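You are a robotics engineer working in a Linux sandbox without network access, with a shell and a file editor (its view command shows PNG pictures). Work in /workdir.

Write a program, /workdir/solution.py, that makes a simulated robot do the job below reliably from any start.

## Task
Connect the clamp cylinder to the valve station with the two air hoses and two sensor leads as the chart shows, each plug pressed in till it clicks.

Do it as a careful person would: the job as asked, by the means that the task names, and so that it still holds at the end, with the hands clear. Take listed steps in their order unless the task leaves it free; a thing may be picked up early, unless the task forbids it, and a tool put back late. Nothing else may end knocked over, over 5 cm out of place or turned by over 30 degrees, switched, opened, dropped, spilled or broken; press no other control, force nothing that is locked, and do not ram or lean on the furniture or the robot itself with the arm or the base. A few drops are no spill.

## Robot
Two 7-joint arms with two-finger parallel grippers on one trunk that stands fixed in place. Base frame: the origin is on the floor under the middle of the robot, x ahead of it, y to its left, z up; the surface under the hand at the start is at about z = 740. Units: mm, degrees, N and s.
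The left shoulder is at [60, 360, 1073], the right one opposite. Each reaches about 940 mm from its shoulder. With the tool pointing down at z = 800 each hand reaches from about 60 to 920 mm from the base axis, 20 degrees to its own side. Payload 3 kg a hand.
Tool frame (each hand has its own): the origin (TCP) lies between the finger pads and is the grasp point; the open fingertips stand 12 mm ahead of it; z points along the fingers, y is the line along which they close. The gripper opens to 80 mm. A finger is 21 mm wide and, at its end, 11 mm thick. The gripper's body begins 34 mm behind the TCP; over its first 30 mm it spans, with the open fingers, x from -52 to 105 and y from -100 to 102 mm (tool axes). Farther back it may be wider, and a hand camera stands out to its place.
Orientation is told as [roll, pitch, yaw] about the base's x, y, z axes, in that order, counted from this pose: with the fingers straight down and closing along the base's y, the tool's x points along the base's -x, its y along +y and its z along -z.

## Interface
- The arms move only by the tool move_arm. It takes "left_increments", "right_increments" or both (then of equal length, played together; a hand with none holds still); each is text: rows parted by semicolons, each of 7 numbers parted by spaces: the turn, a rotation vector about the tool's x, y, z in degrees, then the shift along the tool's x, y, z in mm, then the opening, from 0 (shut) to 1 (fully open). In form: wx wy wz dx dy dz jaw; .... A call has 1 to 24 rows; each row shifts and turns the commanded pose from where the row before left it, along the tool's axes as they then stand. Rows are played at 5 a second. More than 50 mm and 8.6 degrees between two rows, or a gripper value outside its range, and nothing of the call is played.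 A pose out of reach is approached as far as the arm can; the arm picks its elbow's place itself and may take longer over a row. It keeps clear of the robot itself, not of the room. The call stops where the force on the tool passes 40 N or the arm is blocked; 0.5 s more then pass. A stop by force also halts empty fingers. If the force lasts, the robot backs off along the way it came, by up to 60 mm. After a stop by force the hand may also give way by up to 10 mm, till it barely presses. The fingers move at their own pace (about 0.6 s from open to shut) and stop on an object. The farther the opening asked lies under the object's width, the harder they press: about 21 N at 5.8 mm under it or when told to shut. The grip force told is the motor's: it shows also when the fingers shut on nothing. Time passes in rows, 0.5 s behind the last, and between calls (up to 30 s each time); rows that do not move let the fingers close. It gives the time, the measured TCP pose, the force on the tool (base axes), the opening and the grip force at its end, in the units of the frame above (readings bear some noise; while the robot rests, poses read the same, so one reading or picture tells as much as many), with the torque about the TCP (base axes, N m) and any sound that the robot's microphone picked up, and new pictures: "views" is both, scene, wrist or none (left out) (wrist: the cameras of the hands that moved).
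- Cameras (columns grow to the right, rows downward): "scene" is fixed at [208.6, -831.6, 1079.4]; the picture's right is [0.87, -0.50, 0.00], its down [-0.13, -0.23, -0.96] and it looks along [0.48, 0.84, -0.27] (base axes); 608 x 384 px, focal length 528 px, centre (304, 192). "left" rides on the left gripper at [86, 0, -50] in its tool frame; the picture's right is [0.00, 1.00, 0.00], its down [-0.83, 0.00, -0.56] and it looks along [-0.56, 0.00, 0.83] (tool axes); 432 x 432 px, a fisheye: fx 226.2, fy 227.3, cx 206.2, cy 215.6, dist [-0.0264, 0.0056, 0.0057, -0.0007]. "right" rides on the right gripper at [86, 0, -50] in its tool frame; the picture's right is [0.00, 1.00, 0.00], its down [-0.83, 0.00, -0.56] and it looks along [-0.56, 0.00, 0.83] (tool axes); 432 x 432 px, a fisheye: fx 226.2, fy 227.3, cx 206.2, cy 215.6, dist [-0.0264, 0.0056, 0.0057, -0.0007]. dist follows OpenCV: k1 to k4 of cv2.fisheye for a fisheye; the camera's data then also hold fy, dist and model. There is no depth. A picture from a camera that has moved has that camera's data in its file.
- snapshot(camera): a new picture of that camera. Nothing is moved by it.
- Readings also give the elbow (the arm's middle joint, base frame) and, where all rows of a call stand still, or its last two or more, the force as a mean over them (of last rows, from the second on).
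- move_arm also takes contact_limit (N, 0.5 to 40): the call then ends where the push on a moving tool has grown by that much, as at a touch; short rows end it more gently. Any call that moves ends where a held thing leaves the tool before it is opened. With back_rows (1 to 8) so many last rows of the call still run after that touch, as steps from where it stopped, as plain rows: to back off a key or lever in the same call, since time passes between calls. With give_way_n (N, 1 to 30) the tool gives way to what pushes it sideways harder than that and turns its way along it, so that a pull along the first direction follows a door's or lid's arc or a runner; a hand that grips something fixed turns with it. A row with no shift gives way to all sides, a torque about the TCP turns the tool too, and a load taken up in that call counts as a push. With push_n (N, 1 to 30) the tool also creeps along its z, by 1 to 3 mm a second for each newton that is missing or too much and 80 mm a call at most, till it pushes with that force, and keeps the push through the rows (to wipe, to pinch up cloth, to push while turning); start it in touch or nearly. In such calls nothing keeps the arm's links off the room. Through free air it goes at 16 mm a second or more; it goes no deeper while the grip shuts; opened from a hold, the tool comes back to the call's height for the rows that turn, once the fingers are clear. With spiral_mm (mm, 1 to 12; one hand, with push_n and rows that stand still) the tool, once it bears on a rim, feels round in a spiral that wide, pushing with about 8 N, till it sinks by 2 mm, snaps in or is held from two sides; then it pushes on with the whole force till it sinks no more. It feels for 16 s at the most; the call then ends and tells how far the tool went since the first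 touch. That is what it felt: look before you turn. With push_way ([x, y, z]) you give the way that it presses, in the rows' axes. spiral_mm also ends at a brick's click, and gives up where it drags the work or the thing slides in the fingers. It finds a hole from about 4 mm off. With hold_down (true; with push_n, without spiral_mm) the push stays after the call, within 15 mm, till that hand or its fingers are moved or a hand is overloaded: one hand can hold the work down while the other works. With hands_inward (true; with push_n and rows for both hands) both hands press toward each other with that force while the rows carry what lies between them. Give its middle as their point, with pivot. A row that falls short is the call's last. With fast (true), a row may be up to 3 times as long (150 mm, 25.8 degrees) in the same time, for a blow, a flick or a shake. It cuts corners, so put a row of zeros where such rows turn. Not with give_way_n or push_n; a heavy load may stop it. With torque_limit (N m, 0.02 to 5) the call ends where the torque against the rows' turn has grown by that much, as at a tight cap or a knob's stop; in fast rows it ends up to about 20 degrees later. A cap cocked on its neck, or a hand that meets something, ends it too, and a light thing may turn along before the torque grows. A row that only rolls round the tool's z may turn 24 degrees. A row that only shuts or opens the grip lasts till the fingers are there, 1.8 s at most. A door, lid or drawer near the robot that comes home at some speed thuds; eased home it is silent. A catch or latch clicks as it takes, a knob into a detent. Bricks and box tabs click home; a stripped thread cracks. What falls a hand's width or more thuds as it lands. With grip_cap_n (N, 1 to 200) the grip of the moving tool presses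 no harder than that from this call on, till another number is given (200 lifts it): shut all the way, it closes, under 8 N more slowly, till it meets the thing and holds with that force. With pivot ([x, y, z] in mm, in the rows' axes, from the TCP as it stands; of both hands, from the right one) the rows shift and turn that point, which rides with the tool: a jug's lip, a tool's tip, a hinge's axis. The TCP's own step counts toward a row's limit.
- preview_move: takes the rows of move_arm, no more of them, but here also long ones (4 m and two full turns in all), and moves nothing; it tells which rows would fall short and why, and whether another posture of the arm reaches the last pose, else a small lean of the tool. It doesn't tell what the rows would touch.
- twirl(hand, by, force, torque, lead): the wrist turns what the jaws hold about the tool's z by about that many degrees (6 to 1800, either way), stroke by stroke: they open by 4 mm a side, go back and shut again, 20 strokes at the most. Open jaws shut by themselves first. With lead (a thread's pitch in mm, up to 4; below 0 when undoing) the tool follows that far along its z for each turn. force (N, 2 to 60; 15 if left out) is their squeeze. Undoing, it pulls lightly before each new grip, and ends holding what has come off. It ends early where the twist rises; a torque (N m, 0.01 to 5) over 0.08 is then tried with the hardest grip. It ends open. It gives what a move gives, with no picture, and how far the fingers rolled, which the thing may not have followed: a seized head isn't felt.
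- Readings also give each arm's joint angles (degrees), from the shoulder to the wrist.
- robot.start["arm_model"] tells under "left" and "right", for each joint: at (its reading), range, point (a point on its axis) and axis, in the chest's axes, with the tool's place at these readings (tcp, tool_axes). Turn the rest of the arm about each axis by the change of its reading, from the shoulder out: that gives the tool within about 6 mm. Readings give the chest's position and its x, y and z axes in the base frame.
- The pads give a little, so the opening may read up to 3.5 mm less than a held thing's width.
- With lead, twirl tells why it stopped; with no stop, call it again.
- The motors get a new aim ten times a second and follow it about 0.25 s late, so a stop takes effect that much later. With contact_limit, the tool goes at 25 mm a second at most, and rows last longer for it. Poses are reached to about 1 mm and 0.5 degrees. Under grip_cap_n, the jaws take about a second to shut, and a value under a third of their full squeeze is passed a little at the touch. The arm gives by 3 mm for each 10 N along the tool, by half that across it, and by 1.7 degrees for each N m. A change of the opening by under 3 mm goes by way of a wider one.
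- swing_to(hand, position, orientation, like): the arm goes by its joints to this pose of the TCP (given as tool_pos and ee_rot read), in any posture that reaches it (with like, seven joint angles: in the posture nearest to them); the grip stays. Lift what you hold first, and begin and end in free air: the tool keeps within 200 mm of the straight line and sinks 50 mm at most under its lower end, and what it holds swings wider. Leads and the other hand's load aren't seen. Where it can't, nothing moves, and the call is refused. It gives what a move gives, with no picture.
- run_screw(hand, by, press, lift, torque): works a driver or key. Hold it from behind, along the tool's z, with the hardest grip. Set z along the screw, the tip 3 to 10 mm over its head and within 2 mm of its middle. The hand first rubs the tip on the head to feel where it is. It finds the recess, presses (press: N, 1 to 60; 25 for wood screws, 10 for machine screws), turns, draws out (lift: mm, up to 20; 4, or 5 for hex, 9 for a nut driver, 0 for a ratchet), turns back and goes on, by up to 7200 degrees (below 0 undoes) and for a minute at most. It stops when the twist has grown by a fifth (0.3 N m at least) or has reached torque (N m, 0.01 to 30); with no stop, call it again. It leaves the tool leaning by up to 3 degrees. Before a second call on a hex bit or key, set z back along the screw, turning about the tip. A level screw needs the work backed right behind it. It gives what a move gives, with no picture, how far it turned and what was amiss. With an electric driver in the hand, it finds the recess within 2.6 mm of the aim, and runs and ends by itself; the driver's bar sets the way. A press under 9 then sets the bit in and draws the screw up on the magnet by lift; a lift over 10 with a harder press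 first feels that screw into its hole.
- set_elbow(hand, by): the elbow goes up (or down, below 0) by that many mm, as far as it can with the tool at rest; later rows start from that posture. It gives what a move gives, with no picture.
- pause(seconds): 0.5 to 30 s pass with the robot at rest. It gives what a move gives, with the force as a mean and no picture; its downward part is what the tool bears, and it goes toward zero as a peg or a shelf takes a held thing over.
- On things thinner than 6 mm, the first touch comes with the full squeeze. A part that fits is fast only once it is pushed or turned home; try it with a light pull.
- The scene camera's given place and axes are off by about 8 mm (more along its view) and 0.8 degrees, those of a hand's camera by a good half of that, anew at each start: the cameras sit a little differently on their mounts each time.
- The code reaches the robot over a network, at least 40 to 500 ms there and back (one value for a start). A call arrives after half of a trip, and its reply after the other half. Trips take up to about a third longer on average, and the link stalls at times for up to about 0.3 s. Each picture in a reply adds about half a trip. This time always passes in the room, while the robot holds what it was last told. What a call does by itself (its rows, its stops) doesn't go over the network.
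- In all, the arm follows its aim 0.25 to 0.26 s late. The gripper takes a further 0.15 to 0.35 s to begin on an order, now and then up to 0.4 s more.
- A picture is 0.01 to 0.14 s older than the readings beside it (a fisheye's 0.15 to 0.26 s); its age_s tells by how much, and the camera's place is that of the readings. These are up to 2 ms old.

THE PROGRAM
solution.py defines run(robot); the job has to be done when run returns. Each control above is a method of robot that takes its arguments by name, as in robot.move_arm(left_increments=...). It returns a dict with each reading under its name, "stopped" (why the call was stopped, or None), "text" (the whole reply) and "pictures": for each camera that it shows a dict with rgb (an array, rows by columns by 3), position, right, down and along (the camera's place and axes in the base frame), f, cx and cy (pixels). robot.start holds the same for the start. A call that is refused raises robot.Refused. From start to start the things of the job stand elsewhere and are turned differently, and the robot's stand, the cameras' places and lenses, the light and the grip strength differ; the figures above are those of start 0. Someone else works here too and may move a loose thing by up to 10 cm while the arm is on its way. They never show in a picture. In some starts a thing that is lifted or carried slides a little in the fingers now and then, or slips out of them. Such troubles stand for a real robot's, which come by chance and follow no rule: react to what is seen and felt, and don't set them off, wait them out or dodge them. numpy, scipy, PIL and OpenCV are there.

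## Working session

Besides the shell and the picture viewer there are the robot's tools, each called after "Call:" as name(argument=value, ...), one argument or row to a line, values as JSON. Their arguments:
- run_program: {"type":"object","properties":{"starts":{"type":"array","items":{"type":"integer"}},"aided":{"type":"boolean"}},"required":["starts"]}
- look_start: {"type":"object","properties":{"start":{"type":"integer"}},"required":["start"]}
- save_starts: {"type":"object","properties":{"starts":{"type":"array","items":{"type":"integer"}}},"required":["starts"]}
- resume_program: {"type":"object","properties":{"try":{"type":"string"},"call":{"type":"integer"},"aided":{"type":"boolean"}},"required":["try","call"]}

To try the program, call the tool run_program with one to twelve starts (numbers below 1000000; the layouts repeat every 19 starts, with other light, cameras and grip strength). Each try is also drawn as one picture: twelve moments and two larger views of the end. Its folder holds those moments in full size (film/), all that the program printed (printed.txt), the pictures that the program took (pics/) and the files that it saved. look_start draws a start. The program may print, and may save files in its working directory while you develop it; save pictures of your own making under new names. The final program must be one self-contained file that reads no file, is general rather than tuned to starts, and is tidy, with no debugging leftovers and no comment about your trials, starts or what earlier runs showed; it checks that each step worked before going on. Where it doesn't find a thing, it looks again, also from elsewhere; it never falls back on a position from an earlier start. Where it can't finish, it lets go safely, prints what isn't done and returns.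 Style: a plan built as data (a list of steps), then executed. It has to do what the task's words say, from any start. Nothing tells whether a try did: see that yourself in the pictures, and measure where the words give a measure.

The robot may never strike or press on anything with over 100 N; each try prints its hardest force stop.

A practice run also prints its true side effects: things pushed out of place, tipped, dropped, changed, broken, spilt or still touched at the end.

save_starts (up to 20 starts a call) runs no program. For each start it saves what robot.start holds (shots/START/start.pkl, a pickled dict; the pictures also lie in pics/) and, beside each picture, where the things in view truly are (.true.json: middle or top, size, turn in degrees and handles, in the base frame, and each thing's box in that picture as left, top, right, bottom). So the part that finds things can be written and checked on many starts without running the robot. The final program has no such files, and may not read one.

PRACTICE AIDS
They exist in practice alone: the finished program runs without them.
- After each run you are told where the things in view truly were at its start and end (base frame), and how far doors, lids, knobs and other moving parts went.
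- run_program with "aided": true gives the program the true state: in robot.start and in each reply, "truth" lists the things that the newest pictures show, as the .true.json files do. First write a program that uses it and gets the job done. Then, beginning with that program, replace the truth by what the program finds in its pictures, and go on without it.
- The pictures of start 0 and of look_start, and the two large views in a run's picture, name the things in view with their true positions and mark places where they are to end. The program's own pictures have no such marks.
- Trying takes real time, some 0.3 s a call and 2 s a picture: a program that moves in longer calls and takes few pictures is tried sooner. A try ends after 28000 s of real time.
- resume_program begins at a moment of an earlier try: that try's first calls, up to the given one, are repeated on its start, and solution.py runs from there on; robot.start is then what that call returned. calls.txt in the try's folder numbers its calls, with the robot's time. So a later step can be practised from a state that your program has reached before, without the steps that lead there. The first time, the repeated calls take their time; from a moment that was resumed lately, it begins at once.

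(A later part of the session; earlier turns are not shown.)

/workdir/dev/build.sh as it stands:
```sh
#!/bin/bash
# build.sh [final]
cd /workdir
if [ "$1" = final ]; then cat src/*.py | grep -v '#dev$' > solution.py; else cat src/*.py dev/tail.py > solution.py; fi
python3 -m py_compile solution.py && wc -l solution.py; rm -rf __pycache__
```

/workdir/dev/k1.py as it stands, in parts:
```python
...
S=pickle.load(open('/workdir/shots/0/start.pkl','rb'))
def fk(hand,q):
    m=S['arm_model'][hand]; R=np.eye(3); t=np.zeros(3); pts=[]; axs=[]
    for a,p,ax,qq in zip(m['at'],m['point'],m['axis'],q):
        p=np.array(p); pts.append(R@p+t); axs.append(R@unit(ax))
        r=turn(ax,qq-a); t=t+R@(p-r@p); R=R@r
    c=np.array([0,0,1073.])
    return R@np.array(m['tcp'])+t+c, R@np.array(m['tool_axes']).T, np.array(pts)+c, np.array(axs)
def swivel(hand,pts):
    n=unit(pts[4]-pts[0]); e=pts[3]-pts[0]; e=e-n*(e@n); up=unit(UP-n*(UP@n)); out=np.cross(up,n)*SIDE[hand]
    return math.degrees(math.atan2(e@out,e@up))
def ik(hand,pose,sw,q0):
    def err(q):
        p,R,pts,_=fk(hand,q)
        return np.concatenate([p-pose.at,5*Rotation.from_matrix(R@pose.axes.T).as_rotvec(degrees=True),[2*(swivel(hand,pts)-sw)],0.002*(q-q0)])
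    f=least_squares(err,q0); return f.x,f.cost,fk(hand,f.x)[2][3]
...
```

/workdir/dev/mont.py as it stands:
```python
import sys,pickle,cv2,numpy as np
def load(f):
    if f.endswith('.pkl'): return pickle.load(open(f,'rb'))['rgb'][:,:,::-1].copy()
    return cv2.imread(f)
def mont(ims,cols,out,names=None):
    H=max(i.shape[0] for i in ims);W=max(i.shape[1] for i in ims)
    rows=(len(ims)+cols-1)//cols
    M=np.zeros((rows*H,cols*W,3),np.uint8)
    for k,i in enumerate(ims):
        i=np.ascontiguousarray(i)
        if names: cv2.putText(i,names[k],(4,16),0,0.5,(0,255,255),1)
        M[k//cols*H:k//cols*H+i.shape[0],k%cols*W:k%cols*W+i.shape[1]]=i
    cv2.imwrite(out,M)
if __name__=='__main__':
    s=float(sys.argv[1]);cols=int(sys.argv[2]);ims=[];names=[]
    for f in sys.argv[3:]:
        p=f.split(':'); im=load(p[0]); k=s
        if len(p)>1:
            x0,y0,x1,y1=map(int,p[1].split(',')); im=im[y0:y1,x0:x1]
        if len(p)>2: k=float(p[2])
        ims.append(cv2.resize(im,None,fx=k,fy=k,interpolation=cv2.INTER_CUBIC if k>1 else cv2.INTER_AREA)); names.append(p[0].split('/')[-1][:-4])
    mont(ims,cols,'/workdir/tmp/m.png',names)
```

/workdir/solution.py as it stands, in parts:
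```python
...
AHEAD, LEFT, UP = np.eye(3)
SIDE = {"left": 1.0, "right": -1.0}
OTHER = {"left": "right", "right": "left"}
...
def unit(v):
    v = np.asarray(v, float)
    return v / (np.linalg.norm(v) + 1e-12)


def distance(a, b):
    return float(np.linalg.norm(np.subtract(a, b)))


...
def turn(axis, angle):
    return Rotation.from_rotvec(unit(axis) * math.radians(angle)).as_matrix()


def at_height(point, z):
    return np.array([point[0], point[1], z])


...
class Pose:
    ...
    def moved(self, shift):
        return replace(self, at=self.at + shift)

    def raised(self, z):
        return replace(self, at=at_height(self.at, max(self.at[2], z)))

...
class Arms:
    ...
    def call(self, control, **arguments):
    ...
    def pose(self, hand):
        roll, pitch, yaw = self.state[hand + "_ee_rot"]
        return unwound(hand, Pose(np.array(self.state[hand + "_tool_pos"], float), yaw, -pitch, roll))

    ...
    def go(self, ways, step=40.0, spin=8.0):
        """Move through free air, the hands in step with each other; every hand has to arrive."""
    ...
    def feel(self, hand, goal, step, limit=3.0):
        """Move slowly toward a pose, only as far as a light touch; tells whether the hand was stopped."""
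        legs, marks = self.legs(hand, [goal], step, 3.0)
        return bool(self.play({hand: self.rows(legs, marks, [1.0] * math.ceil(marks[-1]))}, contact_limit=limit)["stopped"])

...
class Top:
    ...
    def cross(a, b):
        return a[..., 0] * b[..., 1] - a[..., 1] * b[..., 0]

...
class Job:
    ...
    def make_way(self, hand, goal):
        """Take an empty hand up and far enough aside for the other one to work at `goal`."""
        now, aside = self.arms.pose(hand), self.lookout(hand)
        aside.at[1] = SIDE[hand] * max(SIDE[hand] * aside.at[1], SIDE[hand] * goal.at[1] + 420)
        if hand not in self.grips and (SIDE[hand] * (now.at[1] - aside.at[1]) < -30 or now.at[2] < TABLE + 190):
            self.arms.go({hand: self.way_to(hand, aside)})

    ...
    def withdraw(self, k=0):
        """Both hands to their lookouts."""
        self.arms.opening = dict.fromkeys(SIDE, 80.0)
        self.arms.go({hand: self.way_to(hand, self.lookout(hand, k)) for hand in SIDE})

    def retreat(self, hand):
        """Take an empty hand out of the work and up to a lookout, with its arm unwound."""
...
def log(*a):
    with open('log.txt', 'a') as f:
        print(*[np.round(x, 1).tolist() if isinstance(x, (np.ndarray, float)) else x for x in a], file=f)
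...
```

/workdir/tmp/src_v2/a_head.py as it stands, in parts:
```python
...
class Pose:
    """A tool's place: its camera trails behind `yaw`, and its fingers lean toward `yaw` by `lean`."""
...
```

View /workdir/runs/015_start50/film.png

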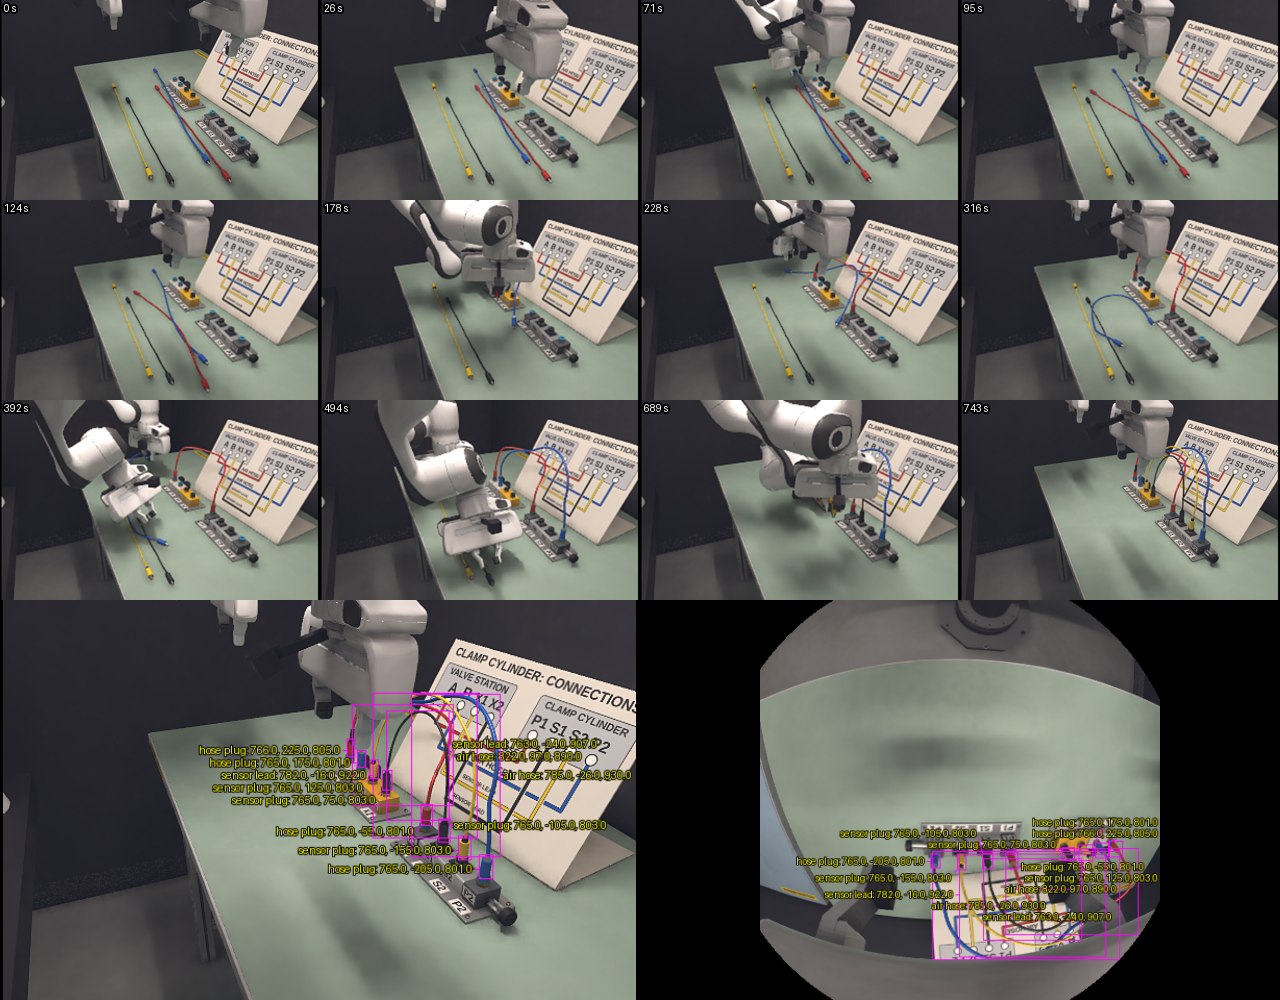

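View /workdir/runs/015_start50/top_01_sort.png

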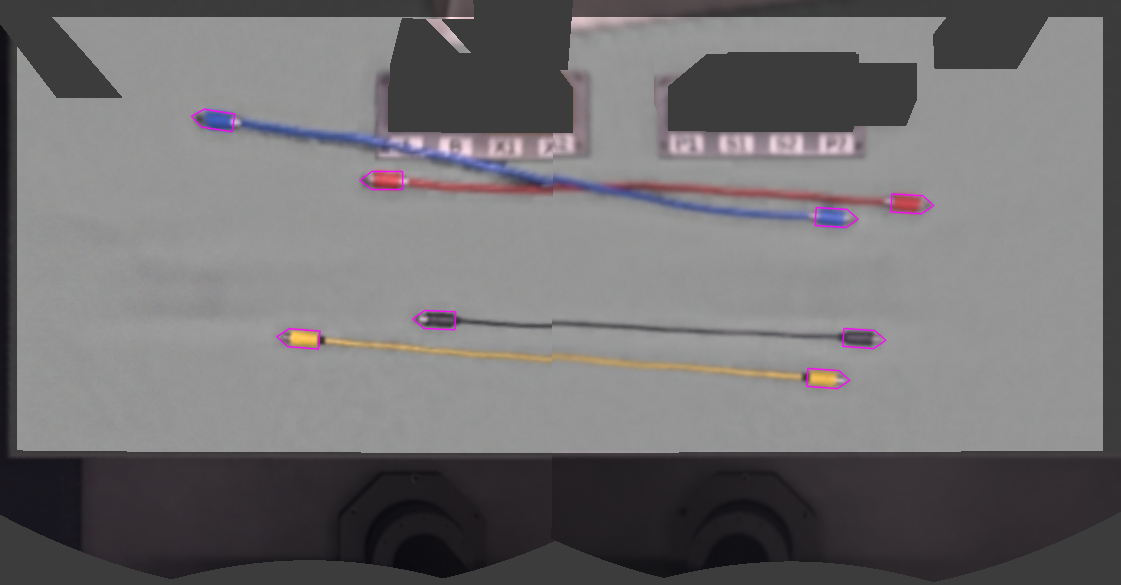

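```bash
cd /workdir; grep -n -i -E "pop|force on|snap" runs/015_start50/calls.txt | cut -c1-220 | head -20; sed -n 150,156p runs/015_start50/calls.txt | cut -c1-200; cat dev/k1.py | head -60; cat dev/off.py
```

```text
3:3 2.8 s snapshot
4:4 3.0 s snapshot
7:7 8.5 s snapshot
10:10 15.1 s snapshot
13:13 19.6 s snapshot
16:16 22.7 s snapshot
20:20 30.8 s snapshot
23:23 37.4 s snapshot
26:26 41.9 s snapshot
29:29 45.2 s snapshot
33:33 50.9 s snapshot
36:36 55.4 s snapshot
37:37 55.5 s snapshot
40:40 63.3 s snapshot
41:41 63.4 s snapshot
44:44 72.5 s snapshot
56:56 94.7 s snapshot
57:57 94.9 s snapshot
60:60 104.1 s snapshot
72:72 126.8 s snapshot
150 270.0 s snapshot
151 277.4 s move_arm
152 280.7 s move_arm
153 281.8 s pause
154 281.9 s snapshot
155 283.8 s move_arm
156 286.0 s move_arm
from off import *
S=pickle.load(open('/workdir/shots/0/start.pkl','rb'))
def fk(hand,q):
    m=S['arm_model'][hand]; R=np.eye(3); t=np.zeros(3); pts=[]; axs=[]
    for a,p,ax,qq in zip(m['at'],m['point'],m['axis'],q):
        p=np.array(p); pts.append(R@p+t); axs.append(R@unit(ax))
        r=turn(ax,qq-a); t=t+R@(p-r@p); R=R@r
    c=np.array([0,0,1073.])
    return R@np.array(m['tcp'])+t+c, R@np.array(m['tool_axes']).T, np.array(pts)+c, np.array(axs)
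def swivel(hand,pts):
    n=unit(pts[4]-pts[0]); e=pts[3]-pts[0]; e=e-n*(e@n); up=unit(UP-n*(UP@n)); out=np.cross(up,n)*SIDE[hand]
    return math.degrees(math.atan2(e@out,e@up))
def ik(hand,pose,sw,q0):
    def err(q):
        p,R,pts,_=fk(hand,q)
        return np.concatenate([p-pose.at,5*Rotation.from_matrix(R@pose.axes.T).as_rotvec(degrees=True),[2*(swivel(hand,pts)-sw)],0.002*(q-q0)])
    f=least_squares(err,q0); return f.x,f.cost,fk(hand,f.x)[2][3]
if __name__=='__main__':
    for h,q in (('left',[109.6, 39.9, -71.3, 138.1, 149.8, 4.5, -94.9]),('right',[83.7, 39.5, -49.0, 116.8, 145.5, -3.6, -99.0]),('right',[149.6, -68.7, -94.9, 118.6, -68.4, 117.2, 9.5])):
        p,R,pts,_=fk(h,q); print(p,pts[3],swivel(h,pts))
    for st in range(19):
        T=json.load(open(f'/workdir/shots/{st}/pics/000_scene.true.json'))['things']
        print(st,[(t['name'],np.round(t.get('centre',t.get('top')))[:2].tolist(),t.get('turn')) for t in T if 'plug' not in t['name']][:8])
    for h,ys in (('left',(150,0)),('right',(-130,-280))):
      for x in (540,665,815):
        for y in ys:
          for sw in (0,30,50,70):
            q,c,e=ik(h,Pose(np.array([x,y,815. if x>600 else 890]),0,45),sw,np.array([10.,0,5,120,0,30,0]))
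            print(h,x,y,sw,q.round(),round(c,1),e.round())
import glob, json, os, re, sys, pickle
sys.path.insert(0, '/workdir/dev')
from mont import mont
for f in sorted(glob.glob('/workdir/src/*.py')):
    exec(compile(open(f).read(), f, 'exec'))
def pic(f):
    d = json.load(open(f[:-4] + '.json')); d['rgb'] = cv2.imread(f)[:, :, ::-1].copy(); return d
def pics(run, hand=''):
    return [f for f in sorted(glob.glob(f'/workdir/runs/{run}/pics/*{hand}.png')) if '000_' not in f and 'scene' not in f]
np.set_printoptions(precision=1,suppress=True,linewidth=200)
def truth(st):
    T=json.load(open(f'/workdir/shots/{st%19}/pics/000_scene.true.json'))['things']
    T=[t for t in T if 'plug' in t['name']]
    return {c:[np.array(t['centre']) for t in T[2*i:2*i+2]] for i,c in enumerate(COLOURS)}
def vis(top,plugs=(),paths=(),marks=()):
    raw=(np.clip(top.ratio[:,:,::-1]*150,0,255)*(0.4+0.6*top.seen[...,None])).astype(np.uint8).copy()
    P=lambda q:[np.round(top.grid.cell(np.array(q))[:,::-1]*16).astype(np.int32)]
    for p in plugs:
        a=heading(p.yaw);b=heading(p.yaw+90)
        cv2.polylines(raw,P([p.centre+u*a+v*b for u,v in ((13.5,7),(25,0),(13.5,-7),(-13.5,-7),(-13.5,7))]),True,(255,0,255),1,cv2.LINE_AA,4)
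    for q in paths: cv2.polylines(raw,P(q),False,(255,255,255),1,cv2.LINE_AA,4)
    for m in marks: cv2.circle(raw,tuple(int(k) for k in top.grid.cell(m)[::-1]),12,(0,255,0),1)
    return raw[::-1,::-1]
def log(*a): pass
def rebuild(run):
    P={h:pics(run,h) for h in SIDE}; V=[View(pic(P[h][0])) for h in SIDE]; B=Bench(); fx={}
    for h in SIDE: B.devices[h],fx[h]=calibrate([pic(f) for f in P[h][1:5]],find_device(V,SOCKETS[h]))
    return B,fx
def near_pics(run,hand,xy,z=(815,830),r=45):
    out=[]
    for f in pics(run,hand):
        v=View(pic(f))
        if distance(v.tcp[:2],xy)<r and z[0]<v.tcp[2]<z[1]: out.append(f)
    return out
```

```bash
cd /workdir/dev; cat > k2.py <<'E'
from k1 import *
print(S['arm_model']['left']['range'])
q=[60.9, 32.7, -43.1, 147.3, -0.3, -32.9, 31.5]; p,R,pts,_=fk('left',q); print(p,pts[3],swivel('left',pts))
q=[36.0, 42.1, -26.1, 130.1, -1.9, -32.9, 25.2]; p,R,pts,_=fk('right',q); print(p,pts[3],swivel('right',pts))
q=[66.2, 58.8, -33.2, 102.0, 53.4, -9.4, -0.1]; p,R,pts,_=fk('left',q); print(p,pts[3],swivel('left',pts))
for h,y in (('left',225),('left',125),('right',-305)):
  for x,z,lean in ((585,890,45),(585,890,30),(595,852,45),(595,852,38),(630,832,45),(655,815,45),(705,815,45)):
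    out=[]
    for sw in (-20,0,20,40,60,80):
        q,c,e=ik(h,Pose(np.array([x,y,z],float),0,lean),sw,np.array([10.,0,5,120,0,-10,0]))
        out.append((sw,round(q[4]),round(q[5]),round(e[2])))
    print(h,x,y,z,lean,out)
E
python3 k2.py; cd ..; grep -h '^ready' runs/01[45]*/log.txt | awk '{print $2,$7,$8}' | tr -d ',' | sort -k3 -n | head -40 | tr '\n' ';'
```

```text
[[-164.0, 164.0], [-99.0, 99.0], [-164.0, 164.0], [6.0, 174.0], [-164.0, 164.0], [-33.0, 179.0], [-209.0, 119.0]]
[591.4 224.5 869.1] [ 216.9  193.9 1306.3] -22.80475717941213
[ 678.  -255.1  825.6] [ 297.2 -232.5 1257.8] -18.421327567117107
[699.8  27.1 814.6] [ 224.8   98.2 1177.6] -29.489205155222745
left 585 225 890 45 [(-20, 2, -31, 1325), (0, 31, -35, 1335), (20, 47, -45, 1317), (40, 51, -57, 1267), (60, 50, -70, 1194), (80, 44, -82, 1105)]
left 585 225 890 30 [(-20, 84, 3, 1330), (0, 128, -16, 1335), (20, 92, -31, 1324), (40, 82, -48, 1277), (60, 74, -64, 1205), (80, 65, -79, 1118)]
left 595 225 852 45 [(-20, 4, -35, 1297), (0, 27, -39, 1307), (20, 40, -47, 1290), (40, 45, -57, 1244), (60, 44, -69, 1173), (80, 40, -79, 1088)]
left 595 225 852 38 [(-20, -9, -25, 1312), (0, 33, -28, 1321), (20, 54, -38, 1302), (40, 58, -51, 1253), (60, 56, -65, 1181), (80, 50, -77, 1096)]
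left 630 225 832 45 [(-20, 3, -34, 1274), (0, 26, -37, 1284), (20, 39, -45, 1267), (40, 44, -55, 1223), (60, 44, -65, 1157), (80, 39, -75, 1077)]
left 655 225 815 45 [(-20, 3, -33, 1255), (0, 25, -36, 1263), (20, 39, -43, 1247), (40, 44, -52, 1206), (60, 43, -63, 1143), (80, 38, -72, 1068)]
left 705 225 815 45 [(-20, 173, 2, 1242), (0, 27, -30, 1246), (20, 44, -37, 1230), (40, 49, -47, 1191), (60, 47, -58, 1133), (80, 41, -67, 1065)]
left 585 125 890 45 [(-20, 28, -23, 1309), (0, 58, -32, 1316), (20, 63, -46, 1297), (40, 60, -60, 1250), (60, 55, -74, 1180), (80, 46, -86, 1098)]
left 585 125 890 30 [(-20, 45, 1, 1324), (0, 134, -24, 1309), (20, 102, -37, 1300), (40, 87, -52, 1257), (60, 77, -67, 1192), (80, 66, -82, 1113)]
left 595 125 852 45 [(-20, 26, -26, 1284), (0, 50, -35, 1290), (20, 57, -47, 1272), (40, 56, -60, 1226), (60, 50, -72, 1160), (80, 43, -83, 1081)]
left 595 125 852 38 [(-20, 15, -17, 1299), (0, 66, -25, 1299), (20, 71, -40, 1280), (40, 67, -54, 1235), (60, 61, -68, 1168), (80, 52, -81, 1089)]
left 630 125 832 45 [(-20, 24, -26, 1260), (0, 49, -33, 1266), (20, 56, -45, 1248), (40, 55, -57, 1205), (60, 49, -68, 1143), (80, 42, -79, 1070)]
left 655 125 815 45 [(-20, 23, -25, 1241), (0, 48, -32, 1245), (20, 56, -43, 1228), (40, 54, -55, 1187), (60, 49, -66, 1129), (80, 41, -75, 1060)]
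left 705 125 815 45 [(-20, 150, -8, 1200), (0, 56, -27, 1223), (20, 62, -38, 1206), (40, 59, -50, 1169), (60, 52, -60, 1117), (80, 43, -70, 1057)]
right 585 -305 890 45 [(-20, -14, -37, 1329), (0, 12, -37, 1342), (20, 33, -43, 1325), (40, 44, -53, 1277), (60, 46, -64, 1201), (80, 44, -76, 1110)]
right 585 -305 890 30 [(-20, 95, 8, 1337), (0, 42, -11, 1361), (20, 86, -27, 1336), (40, 80, -43, 1286), (60, 74, -60, 1211), (80, 66, -75, 1122)]
right 595 -305 852 45 [(-20, -10, -41, 1301), (0, 11, -41, 1313), (20, 27, -46, 1298), (40, 37, -54, 1253), (60, 40, -64, 1181), (80, 39, -74, 1094)]
right 595 -305 852 38 [(-20, -23, -31, 1315), (0, 13, -29, 1328), (20, 40, -36, 1311), (40, 52, -47, 1263), (60, 53, -60, 1189), (80, 50, -73, 1100)]
right 630 -305 832 45 [(-20, -10, -39, 1278), (0, 10, -39, 1290), (20, 27, -43, 1275), (40, 36, -51, 1232), (60, 40, -61, 1165), (80, 38, -70, 1083)]
right 655 -305 815 45 [(-20, -10, -38, 1259), (0, 10, -38, 1270), (20, 26, -42, 1256), (40, 36, -49, 1215), (60, 39, -58, 1151), (80, 37, -68, 1073)]
right 705 -305 815 45 [(-20, 155, 9, 1253), (0, 11, -32, 1254), (20, 31, -36, 1240), (40, 41, -44, 1201), (60, 44, -54, 1141), (80, 41, -63, 1070)]
left -22.0 -33.0;left -23.0 -33.0;left -24.0 -33.0;left -24.0 -33.0;left 22.0 -33.0;left 24.0 -33.0;left 24.0 -33.0;left 24.0 -33.0;left 24.0 -33.0;left 43.0 -33.0;left 44.0 -33.0;left 51.0 -33.0;left 52.0 -33.0;left 52.0 -33.0;left 52.0 -33.0;left 58.0 -33.0;left 58.0 -33.0;left 58.0 -33.0;left 59.0 -33.0;left 59.0 -33.0;right 31.0 -33.0;right 31.0 -33.0;right 31.0 -33.0;right 31.0 -33.0;right 32.0 -33.0;right 32.0 -33.0;right 32.0 -33.0;right 32.0 -33.0;right 32.0 -33.0;right 33.0 -33.0;right 33.0 -33.0;right 39.0 -33.0;right 39.0 -33.0;right 40.0 -33.0;right 41.0 -33.0;right 48.0 -33.0;right 48.0 -33.0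;right 50.0 -33.0;left -21.0 -32.0;left -22.0 -32.0;
```

```bash
cd /workdir; grep -n -E " (28[0-9]|29[0-9]|30[0-9])\.[0-9] s" runs/015_start50/calls.txt | tr '\n' ';'; echo; grep -n -E " (2[5-9][0-9])\.[0-9] s" runs/015_start46/calls.txt | tr '\n' ';'; grep -h HEARD runs/01*/log.txt | awk '{print $2}' | sort | uniq -c
```

```text
152:152 280.7 s move_arm;153:153 281.8 s pause;154:154 281.9 s snapshot;155:155 283.8 s move_arm;156:156 286.0 s move_arm;157:157 288.2 s move_arm;158:158 289.8 s move_arm;159:159 294.2 s move_arm;160:160 295.8 s pause;161:161 297.0 s move_arm;162:162 298.2 s move_arm;163:163 299.1 s swing_to;164:164 301.3 s move_arm;165:165 304.5 s move_arm;166:166 306.3 s move_arm;167:167 308.7 s move_arm;
125:125 250.1 s pause;126:126 250.5 s snapshot;127:127 253.6 s move_arm;128:128 256.0 s move_arm;129:129 258.3 s move_arm;130:130 260.1 s move_arm;131:131 261.4 s pause;132:132 261.8 s snapshot;133:133 262.3 s snapshot;134:134 265.6 s move_arm;135:135 269.3 s move_arm;136:136 270.6 s pause;137:137 270.9 s snapshot;138:138 274.3 s move_arm;139:139 276.7 s move_arm;140:140 279.1 s move_arm;141:141 280.8 s move_arm;142:142 282.3 s pause;143:143 282.6 s snapshot;144:144 283.1 s snapshot;145:145 286.3 s move_arm;146:146 288.3 s move_arm;147:147 293.8 s move_arm;148:148 295.4 s move_arm;149:149 297.2 s pause;150:150 298.5 s move_arm;      3 pop
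     10 thud
      1 thud,
```

```bash
cd /workdir; cat > dev/x3.py <<'E'


def fk(S, hand, q):
    m = S['arm_model'][hand]; R = np.eye(3); t = np.zeros(3); pts = []
    for a, p, ax, qq in zip(m['at'], m['point'], m['axis'], q):
        p = np.array(p); pts.append(R @ p + t)
        r = turn(ax, qq - a); t = t + R @ (p - r @ p); R = R @ r
    pts = np.array(pts)
    n = unit(pts[4] - pts[0]); e = pts[3] - pts[0]; e = e - n * (e @ n); up = unit(UP - n * (UP @ n)); out = np.cross(up, n) * SIDE[hand]
    return round(math.degrees(math.atan2(e @ out, e @ up)))

def run(robot):
    job = Job(robot); A = job.arms
    job.withdraw(0)
    def J(hand):
        q = A.state[hand + '_joint angles']; return f"sw{fk(robot.start, hand, q)} {round(q[4])},{round(q[5])},{round(q[6])}"
    for hand, pts in (('left', ((655, 225), (655, -25))), ('right', ((655, -305), (655, -55)))):
        for x, y in pts:
            for by in (0, -40, -90):
                out = []
                try:
                    seat = Pose(np.array([x, y, 815.0]), 0.0, 45.0)
                    job.make_way(OTHER[hand], seat)
                    A.go({hand: [Pose(np.array([540.0, y + SIDE[hand] * 120, 890.0]), -SIDE[hand] * 90.0)]}); out.append(J(hand))
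                    if by: A.call('set_elbow', hand=hand, by=by); out.append(J(hand))
                    A.go({hand: [seat.moved(-70 * AHEAD).raised(890)]}, step=20, spin=6); out.append(J(hand))
                    A.go({hand: [seat.moved(44 * UP - 60 * AHEAD), seat.moved(24 * UP - 25 * AHEAD)]}, step=16); out.append(J(hand))
                    A.feel(hand, seat, 4.0, 8.0); out.append(J(hand) + f" miss {distance(A.pose(hand).at, seat.at):.1f}")
                except Trouble as t:
                    out.append(str(t) + J(hand))
                job.retreat(hand); out.append(J(hand))
                log(hand, x, y, by, ' | '.join(out))
E
dev/build.sh; cat dev/x3.py >> solution.py
```

```text
1371 solution.py
```

Call:
run_program(
  starts=[7],
  aided=true,
)

```text
start 7: the program ran to its end; ended at 259 s after 83 calls; force stops 0; side effects: none; picture: runs/016_start7/film.png
truly, at the start (base frame, mm): air hose middle [679.0, 41.0, 744.0]; hose plug middle [626.0, 296.0, 747.0], turned 6.0 degrees; hose plug middle [770.0, -203.0, 753.0], turned -156.0 degrees; air hose middle [704.0, 38.0, 746.0]; hose plug middle [673.0, 347.0, 747.0], turned 6.0 degrees; hose plug middle [693.0, -272.0, 747.0], turned 172.0 degrees; sensor lead middle [567.0, 76.0, 743.0]; sensor plug middle [588.0, 336.0, 747.0], turned -16.0 degrees; sensor plug middle [546.0, -183.0, 747.0], turned -16.0 degrees; sensor lead middle [625.0, 38.0, 743.0]; sensor plug middle [617.0, 248.0, 747.0], turned 0.0 degrees; sensor plug middle [634.0, -172.0, 747.0], turned 0.0 degrees
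truly, at the end (base frame, mm): air hose middle [679.0, 41.0, 744.0]; hose plug middle [626.0, 296.0, 747.0], turned 6.0 degrees; hose plug middle [770.0, -203.0, 753.0], turned -156.0 degrees; air hose middle [704.0, 38.0, 746.0]; hose plug middle [673.0, 347.0, 747.0], turned 6.0 degrees; hose plug middle [693.0, -272.0, 747.0], turned 172.0 degrees; sensor lead middle [567.0, 76.0, 743.0]; sensor plug middle [588.0, 336.0, 747.0], turned -16.0 degrees; sensor plug middle [546.0, -183.0, 747.0], turned -16.0 degrees; sensor lead middle [625.0, 38.0, 743.0]; sensor plug middle [617.0, 248.0, 747.0], turned 0.0 degrees; sensor plug middle [634.0, -172.0, 747.0], turned 0.0 degrees
```

```bash
cd /workdir; cut -c1-260 runs/016_start7/log.txt
```

```text
left 655 225 0 sw0 0,32,-88 | sw-25 165,6,-130 | sw-37 149,12,-102 | sw-39 149,13,-100 miss 0.9 | sw0 2,62,14
left 655 225 -40 sw-1 2,32,-90 | sw-28 44,43,-119 | sw-36 144,11,-98 | sw-42 145,14,-94 | sw-43 144,15,-92 miss 1.2 | sw0 2,62,14
left 655 225 -90 sw-1 2,32,-89 | sw43 -59,53,-48 | sw38 -128,38,110 | sw49 -136,46,105 | sw51 -138,45,104 miss 0.8 | sw0 1,62,14
left 655 -25 0 sw7 -12,37,-53 | sw-38 24,-4,37 | sw-38 23,-6,38 | sw-38 23,-6,38 miss 0.4 | sw0 2,62,14
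left 655 -25 -40 sw1 -2,37,-60 | sw28 -41,46,-33 | sw13 -98,35,119 | sw27 -110,43,116 | sw29 -112,43,116 miss 1.0 | sw0 1,62,14
left 655 -25 -90 sw4 -6,37,-57 | sw45 -57,56,-24 | sw26 -105,46,117 | sw30 -111,45,116 | sw31 -113,44,114 miss 1.2 | sw0 2,62,14
right 655 -305 0 sw-1 1,33,-98 | sw-16 164,10,-143 | sw-29 152,17,-120 | sw-31 152,18,-117 miss 2.0 | sw0 1,62,10
right 655 -305 -40 sw-2 4,32,-101 | sw-28 44,43,-129 | sw-32 145,16,-110 | sw-38 146,22,-105 | sw-40 147,22,-104 miss 0.7 | sw0 1,62,11
right 655 -305 -90 sw-2 4,33,-101 | sw-45 60,55,-138 | sw-45 138,25,-92 | sw-51 142,28,-91 | sw-52 142,28,-89 miss 1.2 | sw0 1,62,11
right 655 -55 0 sw0 0,35,-69 | sw-2 77,-31,-36 | sw-10 68,-24,-24 | sw-11 66,-23,-22 miss 1.3 | sw0 1,62,10
right 655 -55 -40 sw-1 2,35,-70 | sw-27 41,44,-97 | sw-31 116,-8,-58 | sw-36 114,-4,-54 | sw-37 113,-4,-52 miss 2.3 | sw0 1,62,11
right 655 -55 -90 sw0 0,35,-69 | sw44 -57,55,-31 | sw25 -112,41,118 | sw35 -120,46,116 | sw37 -123,45,115 miss 0.8 | sw0 2,62,10
```

```bash
cd /workdir; cat > dev/x3b.py <<'E'

def run(robot):
    job = Job(robot); A = job.arms
    rng = np.random.default_rng(int(robot.start['pictures']['scene']['position'][0] * 1000))
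    job.withdraw(0)
    def J(hand):
        q = A.state[hand + '_joint angles']; return f"sw{fk(robot.start, hand, q)} {round(q[4])},{round(q[5])},{round(q[6])}"
    for k in range(22):
        hand = 'left' if k % 2 else 'right'
        row = rng.choice([665, 665, 715, 715, 765, 815])
        y = rng.choice(np.arange(-125, 226, 50)) if hand == 'left' else rng.choice(np.arange(-405, -54, 50))
        if rng.random() < 0.3: y = 225 if hand == 'left' else -305
        seat = Pose(np.array([row - 10.0, y, 815.0 + 50 * (row > 800)]), 0.0, 45.0)
        d = distance(seat.at[:2], (60, 360 * SIDE[hand]))
        if hand == 'left' or rng.random() < 0.3:
            yaw = -SIDE[hand] * rng.uniform(30, 150); at = np.array([rng.uniform(400, row - 130), y + SIDE[hand] * rng.uniform(20, 250), 890.0])
        else:
            yaw = 65.0; at = np.array([row - 130, y + rng.uniform(-30, 30), 890.0])
        out = []
        try:
            job.make_way(OTHER[hand], seat)
            A.go({hand: [Pose(at, yaw)]}); out.append(J(hand))
            if d < 720: A.call('set_elbow', hand=hand, by=-70); out.append(J(hand))
            A.go({hand: [seat.moved(-70 * AHEAD).raised(890)]}, step=20, spin=6); out.append(J(hand))
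            A.go({hand: [seat.moved(44 * UP - 60 * AHEAD), seat.moved(24 * UP - 25 * AHEAD)]}, step=16)
            A.feel(hand, seat, 4.0, 8.0); out.append(J(hand) + f" miss {distance(A.pose(hand).at, seat.at):.1f}")
        except Trouble as t:
            out.append('FAIL ' + str(t) + J(hand))
        job.retreat(hand)
        log(hand, row, y, round(d), round(yaw), ' | '.join(out))
E
dev/build.sh; sed -n '1,/return round/p' dev/x3.py >> solution.py; cat dev/x3b.py >> solution.py; python3 -m py_compile solution.py
```

```text
1371 solution.py
```

Call:
run_program(
  starts=[7,26,45,64],
  aided=true,
)

```text
start 7: the program ran to its end; ended at 478 s after 159 calls; force stops 0; side effects: none; picture: runs/017_start7/film.png
truly, at the start (base frame, mm): air hose middle [679.0, 41.0, 744.0]; hose plug middle [626.0, 296.0, 747.0], turned 6.0 degrees; hose plug middle [770.0, -203.0, 753.0], turned -156.0 degrees; air hose middle [704.0, 38.0, 746.0]; hose plug middle [673.0, 347.0, 747.0], turned 6.0 degrees; hose plug middle [693.0, -272.0, 747.0], turned 172.0 degrees; sensor lead middle [567.0, 76.0, 743.0]; sensor plug middle [588.0, 336.0, 747.0], turned -16.0 degrees; sensor plug middle [546.0, -183.0, 747.0], turned -16.0 degrees; sensor lead middle [625.0, 38.0, 743.0]; sensor plug middle [617.0, 248.0, 747.0], turned 0.0 degrees; sensor plug middle [634.0, -172.0, 747.0], turned 0.0 degrees
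truly, at the end (base frame, mm): air hose middle [679.0, 41.0, 744.0]; hose plug middle [626.0, 296.0, 747.0], turned 6.0 degrees; hose plug middle [770.0, -203.0, 753.0], turned -156.0 degrees; air hose middle [704.0, 38.0, 746.0]; hose plug middle [673.0, 347.0, 747.0], turned 6.0 degrees; hose plug middle [693.0, -272.0, 747.0], turned 172.0 degrees; sensor lead middle [567.0, 76.0, 743.0]; sensor plug middle [588.0, 336.0, 747.0], turned -16.0 degrees; sensor plug middle [546.0, -183.0, 747.0], turned -16.0 degrees; sensor lead middle [625.0, 38.0, 743.0]; sensor plug middle [617.0, 248.0, 747.0], turned 0.0 degrees; sensor plug middle [634.0, -172.0, 747.0], turned 0.0 degrees

start 26: the program ran to its end; ended at 455 s after 159 calls; force stops 0; side effects: none; picture: runs/017_start26/film.png
truly, at the start (base frame, mm): air hose middle [679.0, 41.0, 744.0]; hose plug middle [626.0, 296.0, 747.0], turned 6.0 degrees; hose plug middle [770.0, -203.0, 753.0], turned -156.0 degrees; air hose middle [704.0, 38.0, 746.0]; hose plug middle [673.0, 347.0, 747.0], turned 6.0 degrees; hose plug middle [693.0, -272.0, 747.0], turned 172.0 degrees; sensor lead middle [567.0, 76.0, 743.0]; sensor plug middle [588.0, 336.0, 747.0], turned -16.0 degrees; sensor plug middle [546.0, -183.0, 747.0], turned -16.0 degrees; sensor lead middle [625.0, 38.0, 743.0]; sensor plug middle [617.0, 248.0, 747.0], turned 0.0 degrees; sensor plug middle [634.0, -172.0, 747.0], turned 0.0 degrees
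truly, at the end (base frame, mm): air hose middle [679.0, 41.0, 744.0]; hose plug middle [626.0, 296.0, 747.0], turned 6.0 degrees; hose plug middle [770.0, -203.0, 753.0], turned -156.0 degrees; air hose middle [704.0, 38.0, 746.0]; hose plug middle [673.0, 347.0, 747.0], turned 6.0 degrees; hose plug middle [693.0, -272.0, 747.0], turned 172.0 degrees; sensor lead middle [567.0, 76.0, 743.0]; sensor plug middle [588.0, 336.0, 747.0], turned -16.0 degrees; sensor plug middle [546.0, -183.0, 747.0], turned -16.0 degrees; sensor lead middle [625.0, 38.0, 743.0]; sensor plug middle [617.0, 248.0, 747.0], turned 0.0 degrees; sensor plug middle [634.0, -172.0, 747.0], turned 0.0 degrees

start 45: the program ran to its end; ended at 473 s after 160 calls; force stops 0; side effects: none; picture: runs/017_start45/film.png
truly, at the start (base frame, mm): air hose middle [679.0, 41.0, 744.0]; hose plug middle [626.0, 296.0, 747.0], turned 6.0 degrees; hose plug middle [770.0, -203.0, 753.0], turned -156.0 degrees; air hose middle [704.0, 38.0, 746.0]; hose plug middle [673.0, 347.0, 747.0], turned 6.0 degrees; hose plug middle [693.0, -272.0, 747.0], turned 172.0 degrees; sensor lead middle [567.0, 76.0, 743.0]; sensor plug middle [588.0, 336.0, 747.0], turned -16.0 degrees; sensor plug middle [546.0, -183.0, 747.0], turned -16.0 degrees; sensor lead middle [625.0, 38.0, 743.0]; sensor plug middle [617.0, 248.0, 747.0], turned 0.0 degrees; sensor plug middle [634.0, -172.0, 747.0], turned 0.0 degrees
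truly, at the end (base frame, mm): air hose middle [679.0, 41.0, 744.0]; hose plug middle [626.0, 296.0, 747.0], turned 6.0 degrees; hose plug middle [770.0, -203.0, 753.0], turned -156.0 degrees; air hose middle [704.0, 38.0, 746.0]; hose plug middle [673.0, 347.0, 747.0], turned 6.0 degrees; hose plug middle [693.0, -272.0, 747.0], turned 172.0 degrees; sensor lead middle [567.0, 76.0, 743.0]; sensor plug middle [588.0, 336.0, 747.0], turned -16.0 degrees; sensor plug middle [546.0, -183.0, 747.0], turned -16.0 degrees; sensor lead middle [625.0, 38.0, 743.0]; sensor plug middle [617.0, 248.0, 747.0], turned 0.0 degrees; sensor plug middle [634.0, -172.0, 747.0], turned 0.0 degrees

start 64: the program ran to its end; ended at 441 s after 159 calls; force stops 0; side effects: none; picture: runs/017_start64/film.png
truly, at the start (base frame, mm): air hose middle [679.0, 41.0, 744.0]; hose plug middle [626.0, 296.0, 747.0], turned 6.0 degrees; hose plug middle [770.0, -203.0, 753.0], turned -156.0 degrees; air hose middle [704.0, 38.0, 746.0]; hose plug middle [673.0, 347.0, 747.0], turned 6.0 degrees; hose plug middle [693.0, -272.0, 747.0], turned 172.0 degrees; sensor lead middle [567.0, 77.0, 743.0]; sensor plug middle [588.0, 336.0, 747.0], turned -16.0 degrees; sensor plug middle [546.0, -183.0, 747.0], turned -16.0 degrees; sensor lead middle [625.0, 38.0, 743.0]; sensor plug middle [617.0, 248.0, 747.0], turned 0.0 degrees; sensor plug middle [634.0, -172.0, 747.0], turned 0.0 degrees
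truly, at the end (base frame, mm): air hose middle [679.0, 41.0, 744.0]; hose plug middle [626.0, 296.0, 747.0], turned 6.0 degrees; hose plug middle [770.0, -203.0, 753.0], turned -156.0 degrees; air hose middle [704.0, 38.0, 746.0]; hose plug middle [673.0, 347.0, 747.0], turned 6.0 degrees; hose plug middle [693.0, -272.0, 747.0], turned 172.0 degrees; sensor lead middle [567.0, 77.0, 743.0]; sensor plug middle [588.0, 336.0, 747.0], turned -16.0 degrees; sensor plug middle [546.0, -183.0, 747.0], turned -16.0 degrees; sensor lead middle [625.0, 38.0, 743.0]; sensor plug middle [617.0, 248.0, 747.0], turned 0.0 degrees; sensor plug middle [634.0, -172.0, 747.0], turned 0.0 degrees
```

```bash
cd /workdir; cat runs/017_start*/log.txt | grep -c miss; grep -h -B1 -A1 -E "FAIL|SHORT" runs/017_start*/log.txt | cut -c1-220; echo; cat runs/017_start*/log.txt | grep miss | awk '{print $1,$4,$(NF-3),$(NF-2),$NF}' | sort -k2 -n | tr '\n' ';'
```

```text
87
right 715 -205 663 70 sw-1 2,34,-73 | sw-40 54,52,-108 | sw-43 130,13,-78 | sw-50 132,16,-73 miss 0.8
SHORT left Pose(at=array([629. ,  26.5, 867.5]), yaw=-0.19999999999998863, lean=30.0, roll=-0.4) Pose(at=array([705.3,  75.2, 920. ]), yaw=-0.09999999999999432, lean=10.0, roll=0.0) [46.4, 48.0, -12.1, 77.6, 162.3, -32.5
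left 715 25 727 -120 sw0 0,34,-110 | sw-7 104,-26,-64 | sw-2 105,-27,-73 miss 0.4
--
left 815 -25 839 -93 sw17 -21,52,-50 | sw-31 -4,3,51 | sw-30 -3,9,48 miss 1.1
SHORT right Pose(at=array([ 644.3, -304.4,  868. ]), yaw=0.4000000000000057, lean=44.7, roll=-0.4) Pose(at=array([ 680., -305.,  839.]), yaw=-0.0, lean=45.0, roll=0.0) [20.7, 28.8, -13.7, 140.4, 2.7, -32.5, 8.1]
right 715 -305 647 96 sw2 -3,35,-100 | sw38 -53,51,-67 | sw-3 8,-32,2 | FAIL the right hand fell short of its goalsw-7 3,-32,8
left 665 125 640 -73 sw0 0,30,-53 | sw37 -55,48,-15 | sw27 -119,38,119 | sw43 -130,46,111 miss 1.1
--
right 665 -155 629 78 sw2 -5,28,-75 | sw38 -58,46,-38 | sw70 -132,67,95 | sw71 -140,61,94 miss 0.9
SHORT left Pose(at=array([732.2, 225.1, 914.3]), yaw=-0.30000000000001137, lean=31.0, roll=0.1) Pose(at=array([805.4, 275.6, 920. ]), yaw=-0.4000000000000057, lean=10.0, roll=0.3) [13.5, 44.2, 3.3, 74.3, 161.1, -32.8, -1
left 815 225 757 -135 sw3 -5,42,-137 | sw18 65,-30,-60 | sw11 97,-21,-92 miss 1.3
right 815 -305 747 118 sw2 -4,29,-131 | sw-13 135,0,-116 | sw-1 119,-9,-110 miss 0.4
SHORT left Pose(at=array([630.1,  24.5, 865.6]), yaw=0.19999999999998863, lean=30.2, roll=0.0) Pose(at=array([704.9,  73.9, 920. ]), yaw=0.09999999999999432, lean=10.0, roll=-0.1) [46.8, 48.9, -12.3, 76.6, 161.6, -33.1, 
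left 715 25 727 -108 sw0 0,29,-82 | sw-1 97,-30,-61 | sw-1 104,-28,-73 miss 1.6

right 597 sw-43 142,33,-106 2.0;right 597 sw-44 142,33,-106 1.2;right 598 sw-48 145,26,-95 1.4;right 598 sw-49 143,27,-92 0.9;right 598 sw-50 144,27,-92 1.6;right 598 sw54 -141,40,97 1.4;right 604 sw-51 142,23,-85 1.0;right 604 sw-51 142,23,-86 0.5;left 610 sw-47 142,18,-87 0.6;left 610 sw-53 139,21,-78 0.3;left 610 sw-55 139,22,-76 0.4;left 610 sw54 -138,46,102 1.4;left 610 sw72 -142,57,89 0.6;left 623 sw55 -136,50,103 2.0;right 629 sw71 -140,61,94 0.9;left 640 sw-52 128,12,-60 1.0;left 640 sw43 -130,46,111 1.1;left 640 sw43 -130,46,111 1.3;left 640 sw72 -139,64,95 1.8;right 645 sw-46 138,27,-95 1.1;right 645 sw47 -138,28,94 0.5;right 647 sw-43 137,30,-100 1.4;right 647 sw-45 138,22,-92 0.6;right 647 sw-46 137,23,-89 0.6;right 647 sw-47 138,24,-90 2.3;right 647 sw37 -126,43,115 0.9;right 647 sw37 -127,43,115 1.5;right 647 sw37 -127,43,115 1.7;right 647 sw48 -137,33,98 0.6;left 659 sw-34 142,8,-98 1.4;left 659 sw-35 141,9,-97 0.7;left 660 sw-51 117,8,-47 2.1;right 663 sw-49 131,16,-74 1.1;right 663 sw-50 132,16,-73 0.8;right 669 sw-53 109,9,-36 0.6;right 669 sw37 -122,45,114 0.8;left 683 sw33 -118,43,116 0.7;left 683 sw35 -119,45,115 0.6;right 697 sw-46 130,21,-83 0.9;right 697 sw-47 129,21,-82 0.2;right 697 sw-47 130,21,-82 1.0;right 697 sw-49 129,23,-80 1.2;right 697 sw37 -130,24,99 0.7;left 705 sw-50 104,8,-36 1.7;left 705 sw-54 106,11,-36 1.3;left 708 sw-48 123,15,-69 0.2;left 708 sw-48 124,16,-70 0.7;left 708 sw-50 125,17,-69 0.9;left 708 sw33 -126,27,104 1.2;left 708 sw67 -135,47,83 0.7;left 709 sw30 -112,43,115 0.6;left 709 sw32 -113,45,114 1.1;right 712 sw-33 126,5,-82 1.8;right 713 sw27 -115,35,112 1.3;right 713 sw30 -116,37,111 2.7;right 725 sw-19 135,-9,-100 1.6;left 727 sw-1 104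,-28,-73 1.6;left 727 sw-2 105,-27,-73 0.4;left 734 sw-13 52,-16,-19 1.8;left 734 sw-8 69,-18,-39 0.6;left 737 sw-12 -77,17,114 2.1;right 740 sw-26 11,-13,28 0.8;right 746 sw8 114,-8,-118 0.6;right 747 sw-1 119,-9,-110 0.4;right 747 sw5 44,-16,-38 1.0;right 747 sw6 48,-16,-44 1.9;right 747 sw7 48,-17,-45 2.1;left 751 sw-27 54,-7,-8 0.8;left 751 sw-39 37,-1,23 1.5;left 757 sw-7 42,-12,-23 1.8;left 757 sw-7 70,-11,-50 1.5;left 757 sw11 97,-21,-92 1.3;right 759 sw-31 7,-8,38 1.2;right 761 sw-11 45,-10,-21 1.4;left 768 sw-16 48,-8,-20 0.8;left 781 sw-24 44,-4,-7 1.1;left 781 sw-24 47,-3,-10 1.9;right 787 sw-24 3,-5,32 2.7;right 787 sw-25 26,-4,11 0.6;right 787 sw-34 65,3,-18 1.1;left 798 sw-30 34,0,8 0.5;left 807 sw-31 -23,12,76 1.1;left 807 sw-49 29,12,41 0.7;left 807 sw-52 36,14,37 1.1;left 817 sw-39 41,7,11 1.1;left 839 sw-30 -2,9,47 0.7;left 839 sw-30 -3,9,48 1.1;
```

```bash
cd /workdir/dev; cat > k3.py <<'E'
from k1 import *
for h,pts,yaw in (('left',((535,345),(535,100),(420,300),(680,50),(680,400)),-90),('right',((535,-305),(535,-55),(680,-55),(635,-405)),65)):
  for x,y in pts:
    q0=np.array([10.,0,0,120,0,35,-80])
    a,c,e=ik(h,Pose(np.array([x,y,890.]),yaw,0),0,q0)
    q,c,e=ik(h,Pose(np.array([x,y,890.]),yaw,0),-40,a)
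    mid=fk(h,(a+q)/2)[0]
    print(h,x,y,a.round(),q.round(),(q-a).round(),e.round(),round(distance(mid,(x,y,890))))
E
python3 k3.py
```

```text
left 535 345 [  2.   6.  -0. 142.   0.  32. -88.] [  85.   41.  -81.  138.   56.   51. -127.] [ 83.  35. -81.  -4.  56.  19. -38.] [ 161.  153. 1304.] 105
left 535 100 [ 29.  15.  -0. 129.   0.  36. -61.] [ 98.  43. -71. 125.  53.  53. -96.] [ 69.  28. -71.  -4.  53.  17. -35.] [ 105.  118. 1288.] 89
left 420 300 [  9. -10.  -0. 162.   0.  28. -81.] [ -62.  -40.   81.  158.   59.   48. -122.] [-72. -30.  81.  -5.  59.  20. -41.] [  40.  149. 1322.] 65
left 680 50 [ 27.  37.  -0.  92.   0.  51. -63.] [ 68.  53. -54.  90.  47.  62. -88.] [ 41.  16. -54.  -3.  47.  12. -25.] [ 228.  125. 1226.] 56
left 680 400 [ -4.  26.  -0. 111.   0.  43. -94.] [  50.   47.  -62.  108.   50.   57. -124.] [ 54.  21. -62.  -3.  50.  14. -30.] [ 280.  208. 1260.] 71
right 535 -305 [  7.   6.   0. 142.  -0.  32. -58.] [ 89.  41. -80. 137.  56.  51. -97.] [ 82.  34. -80.  -4.  56.  19. -38.] [ 146. -146. 1304.] 105
right 535 -55 [ 33.  18.   0. 124.  -0.  38. -32.] [ 97.  44. -68. 120.  52.  54. -66.] [ 65.  26. -68.  -4.  52.  16. -34.] [ 105. -112. 1281.] 84
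right 680 -55 [ 26.  37.   0.  93.  -0.  50. -39.] [ 68.  53. -54.  90.  47.  62. -64.] [ 42.  16. -54.  -3.  47.  12. -25.] [ 228. -126. 1227.] 56
right 635 -405 [ -4.  19.   0. 122.  -0.  39. -69.] [  58.   44.  -67.  118.   52.   55. -103.] [ 62.  25. -67.  -4.  52.  16. -33.] [ 254. -194. 1277.] 81
```

```bash
cd /workdir; cat > dev/x3b.py <<'E'

def run(robot):
    job = Job(robot); A = job.arms
    rng = np.random.default_rng(int(robot.start['pictures']['scene']['position'][0] * 1000) + 1)
    job.withdraw(0)
    def J(hand):
        q = A.state[hand + '_joint angles']; return f"sw{fk(robot.start, hand, q)} {round(q[4])},{round(q[5])},{round(q[6])}"
    for k in range(26):
        hand = 'left' if k % 2 else 'right'
        row = rng.choice([665, 665, 715, 715, 765, 815])
        y = rng.choice(np.arange(-125, 226, 50)) if hand == 'left' else rng.choice(np.arange(-405, -54, 50))
        if rng.random() < 0.3: y = 225 if hand == 'left' else -305
        seat = Pose(np.array([row - 10.0, y, 815.0 + 50 * (row > 800)]), 0.0, 45.0)
        d = distance(seat.at[:2], (60, 360 * SIDE[hand]))
        if hand == 'left' or rng.random() < 0.3:
            yaw = -SIDE[hand] * rng.uniform(30, 150); at = np.array([rng.uniform(400, row - 130), y + SIDE[hand] * rng.uniform(20, 250), 890.0])
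        else:
            yaw = 65.0; at = np.array([row - 130, y + rng.uniform(-30, 30), 890.0])
        out = []
        try:
            job.make_way(OTHER[hand], seat)
            A.go({hand: [Pose(at, yaw)]}); out.append(J(hand))
            p = A.pose(hand); t0 = A.state['time_s']
            A.call("swing_to", hand=hand, position=p.at.tolist(), orientation=[p.roll, -p.lean, p.yaw], like=(np.array(A.state[hand + '_joint angles']) + (0, 0, 0, 0, 60, 10, -40)).tolist()); out.append(J(hand))
            A.call('set_elbow', hand=hand, by=-70); out.append(J(hand) + f" t{A.state['time_s'] - t0:.1f}")
            A.go({hand: [seat.moved(-70 * AHEAD).raised(890)]}, step=20, spin=6); out.append(J(hand))
            A.go({hand: [seat.moved(44 * UP - 60 * AHEAD), seat.moved(24 * UP - 25 * AHEAD)]}, step=16)
            A.feel(hand, seat, 4.0, 8.0); out.append(J(hand) + f" miss {distance(A.pose(hand).at, seat.at):.1f}")
            if k % 4 < 2:
                A.go({hand: [replace(seat.moved(-120 * AHEAD).raised(890), lean=20.0)]}, step=20); out.append(J(hand))
                A.go({hand: [Pose(at_height(at, 830), yaw)]}, step=20, spin=6); out.append(J(hand))
                A.go({hand: [Pose(at_height(at, 800), yaw, -45.0)]}, step=14, spin=6); out.append(J(hand))
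        except Trouble as t:
            out.append('FAIL ' + str(t) + J(hand))
        job.retreat(hand)
        log(hand, row, y, round(d), round(yaw), ' | '.join(out))
E
dev/build.sh; sed -n '1,/return round/p' dev/x3.py >> solution.py; cat dev/x3b.py >> solution.py; python3 -m py_compile solution.py
```

```text
1371 solution.py
```

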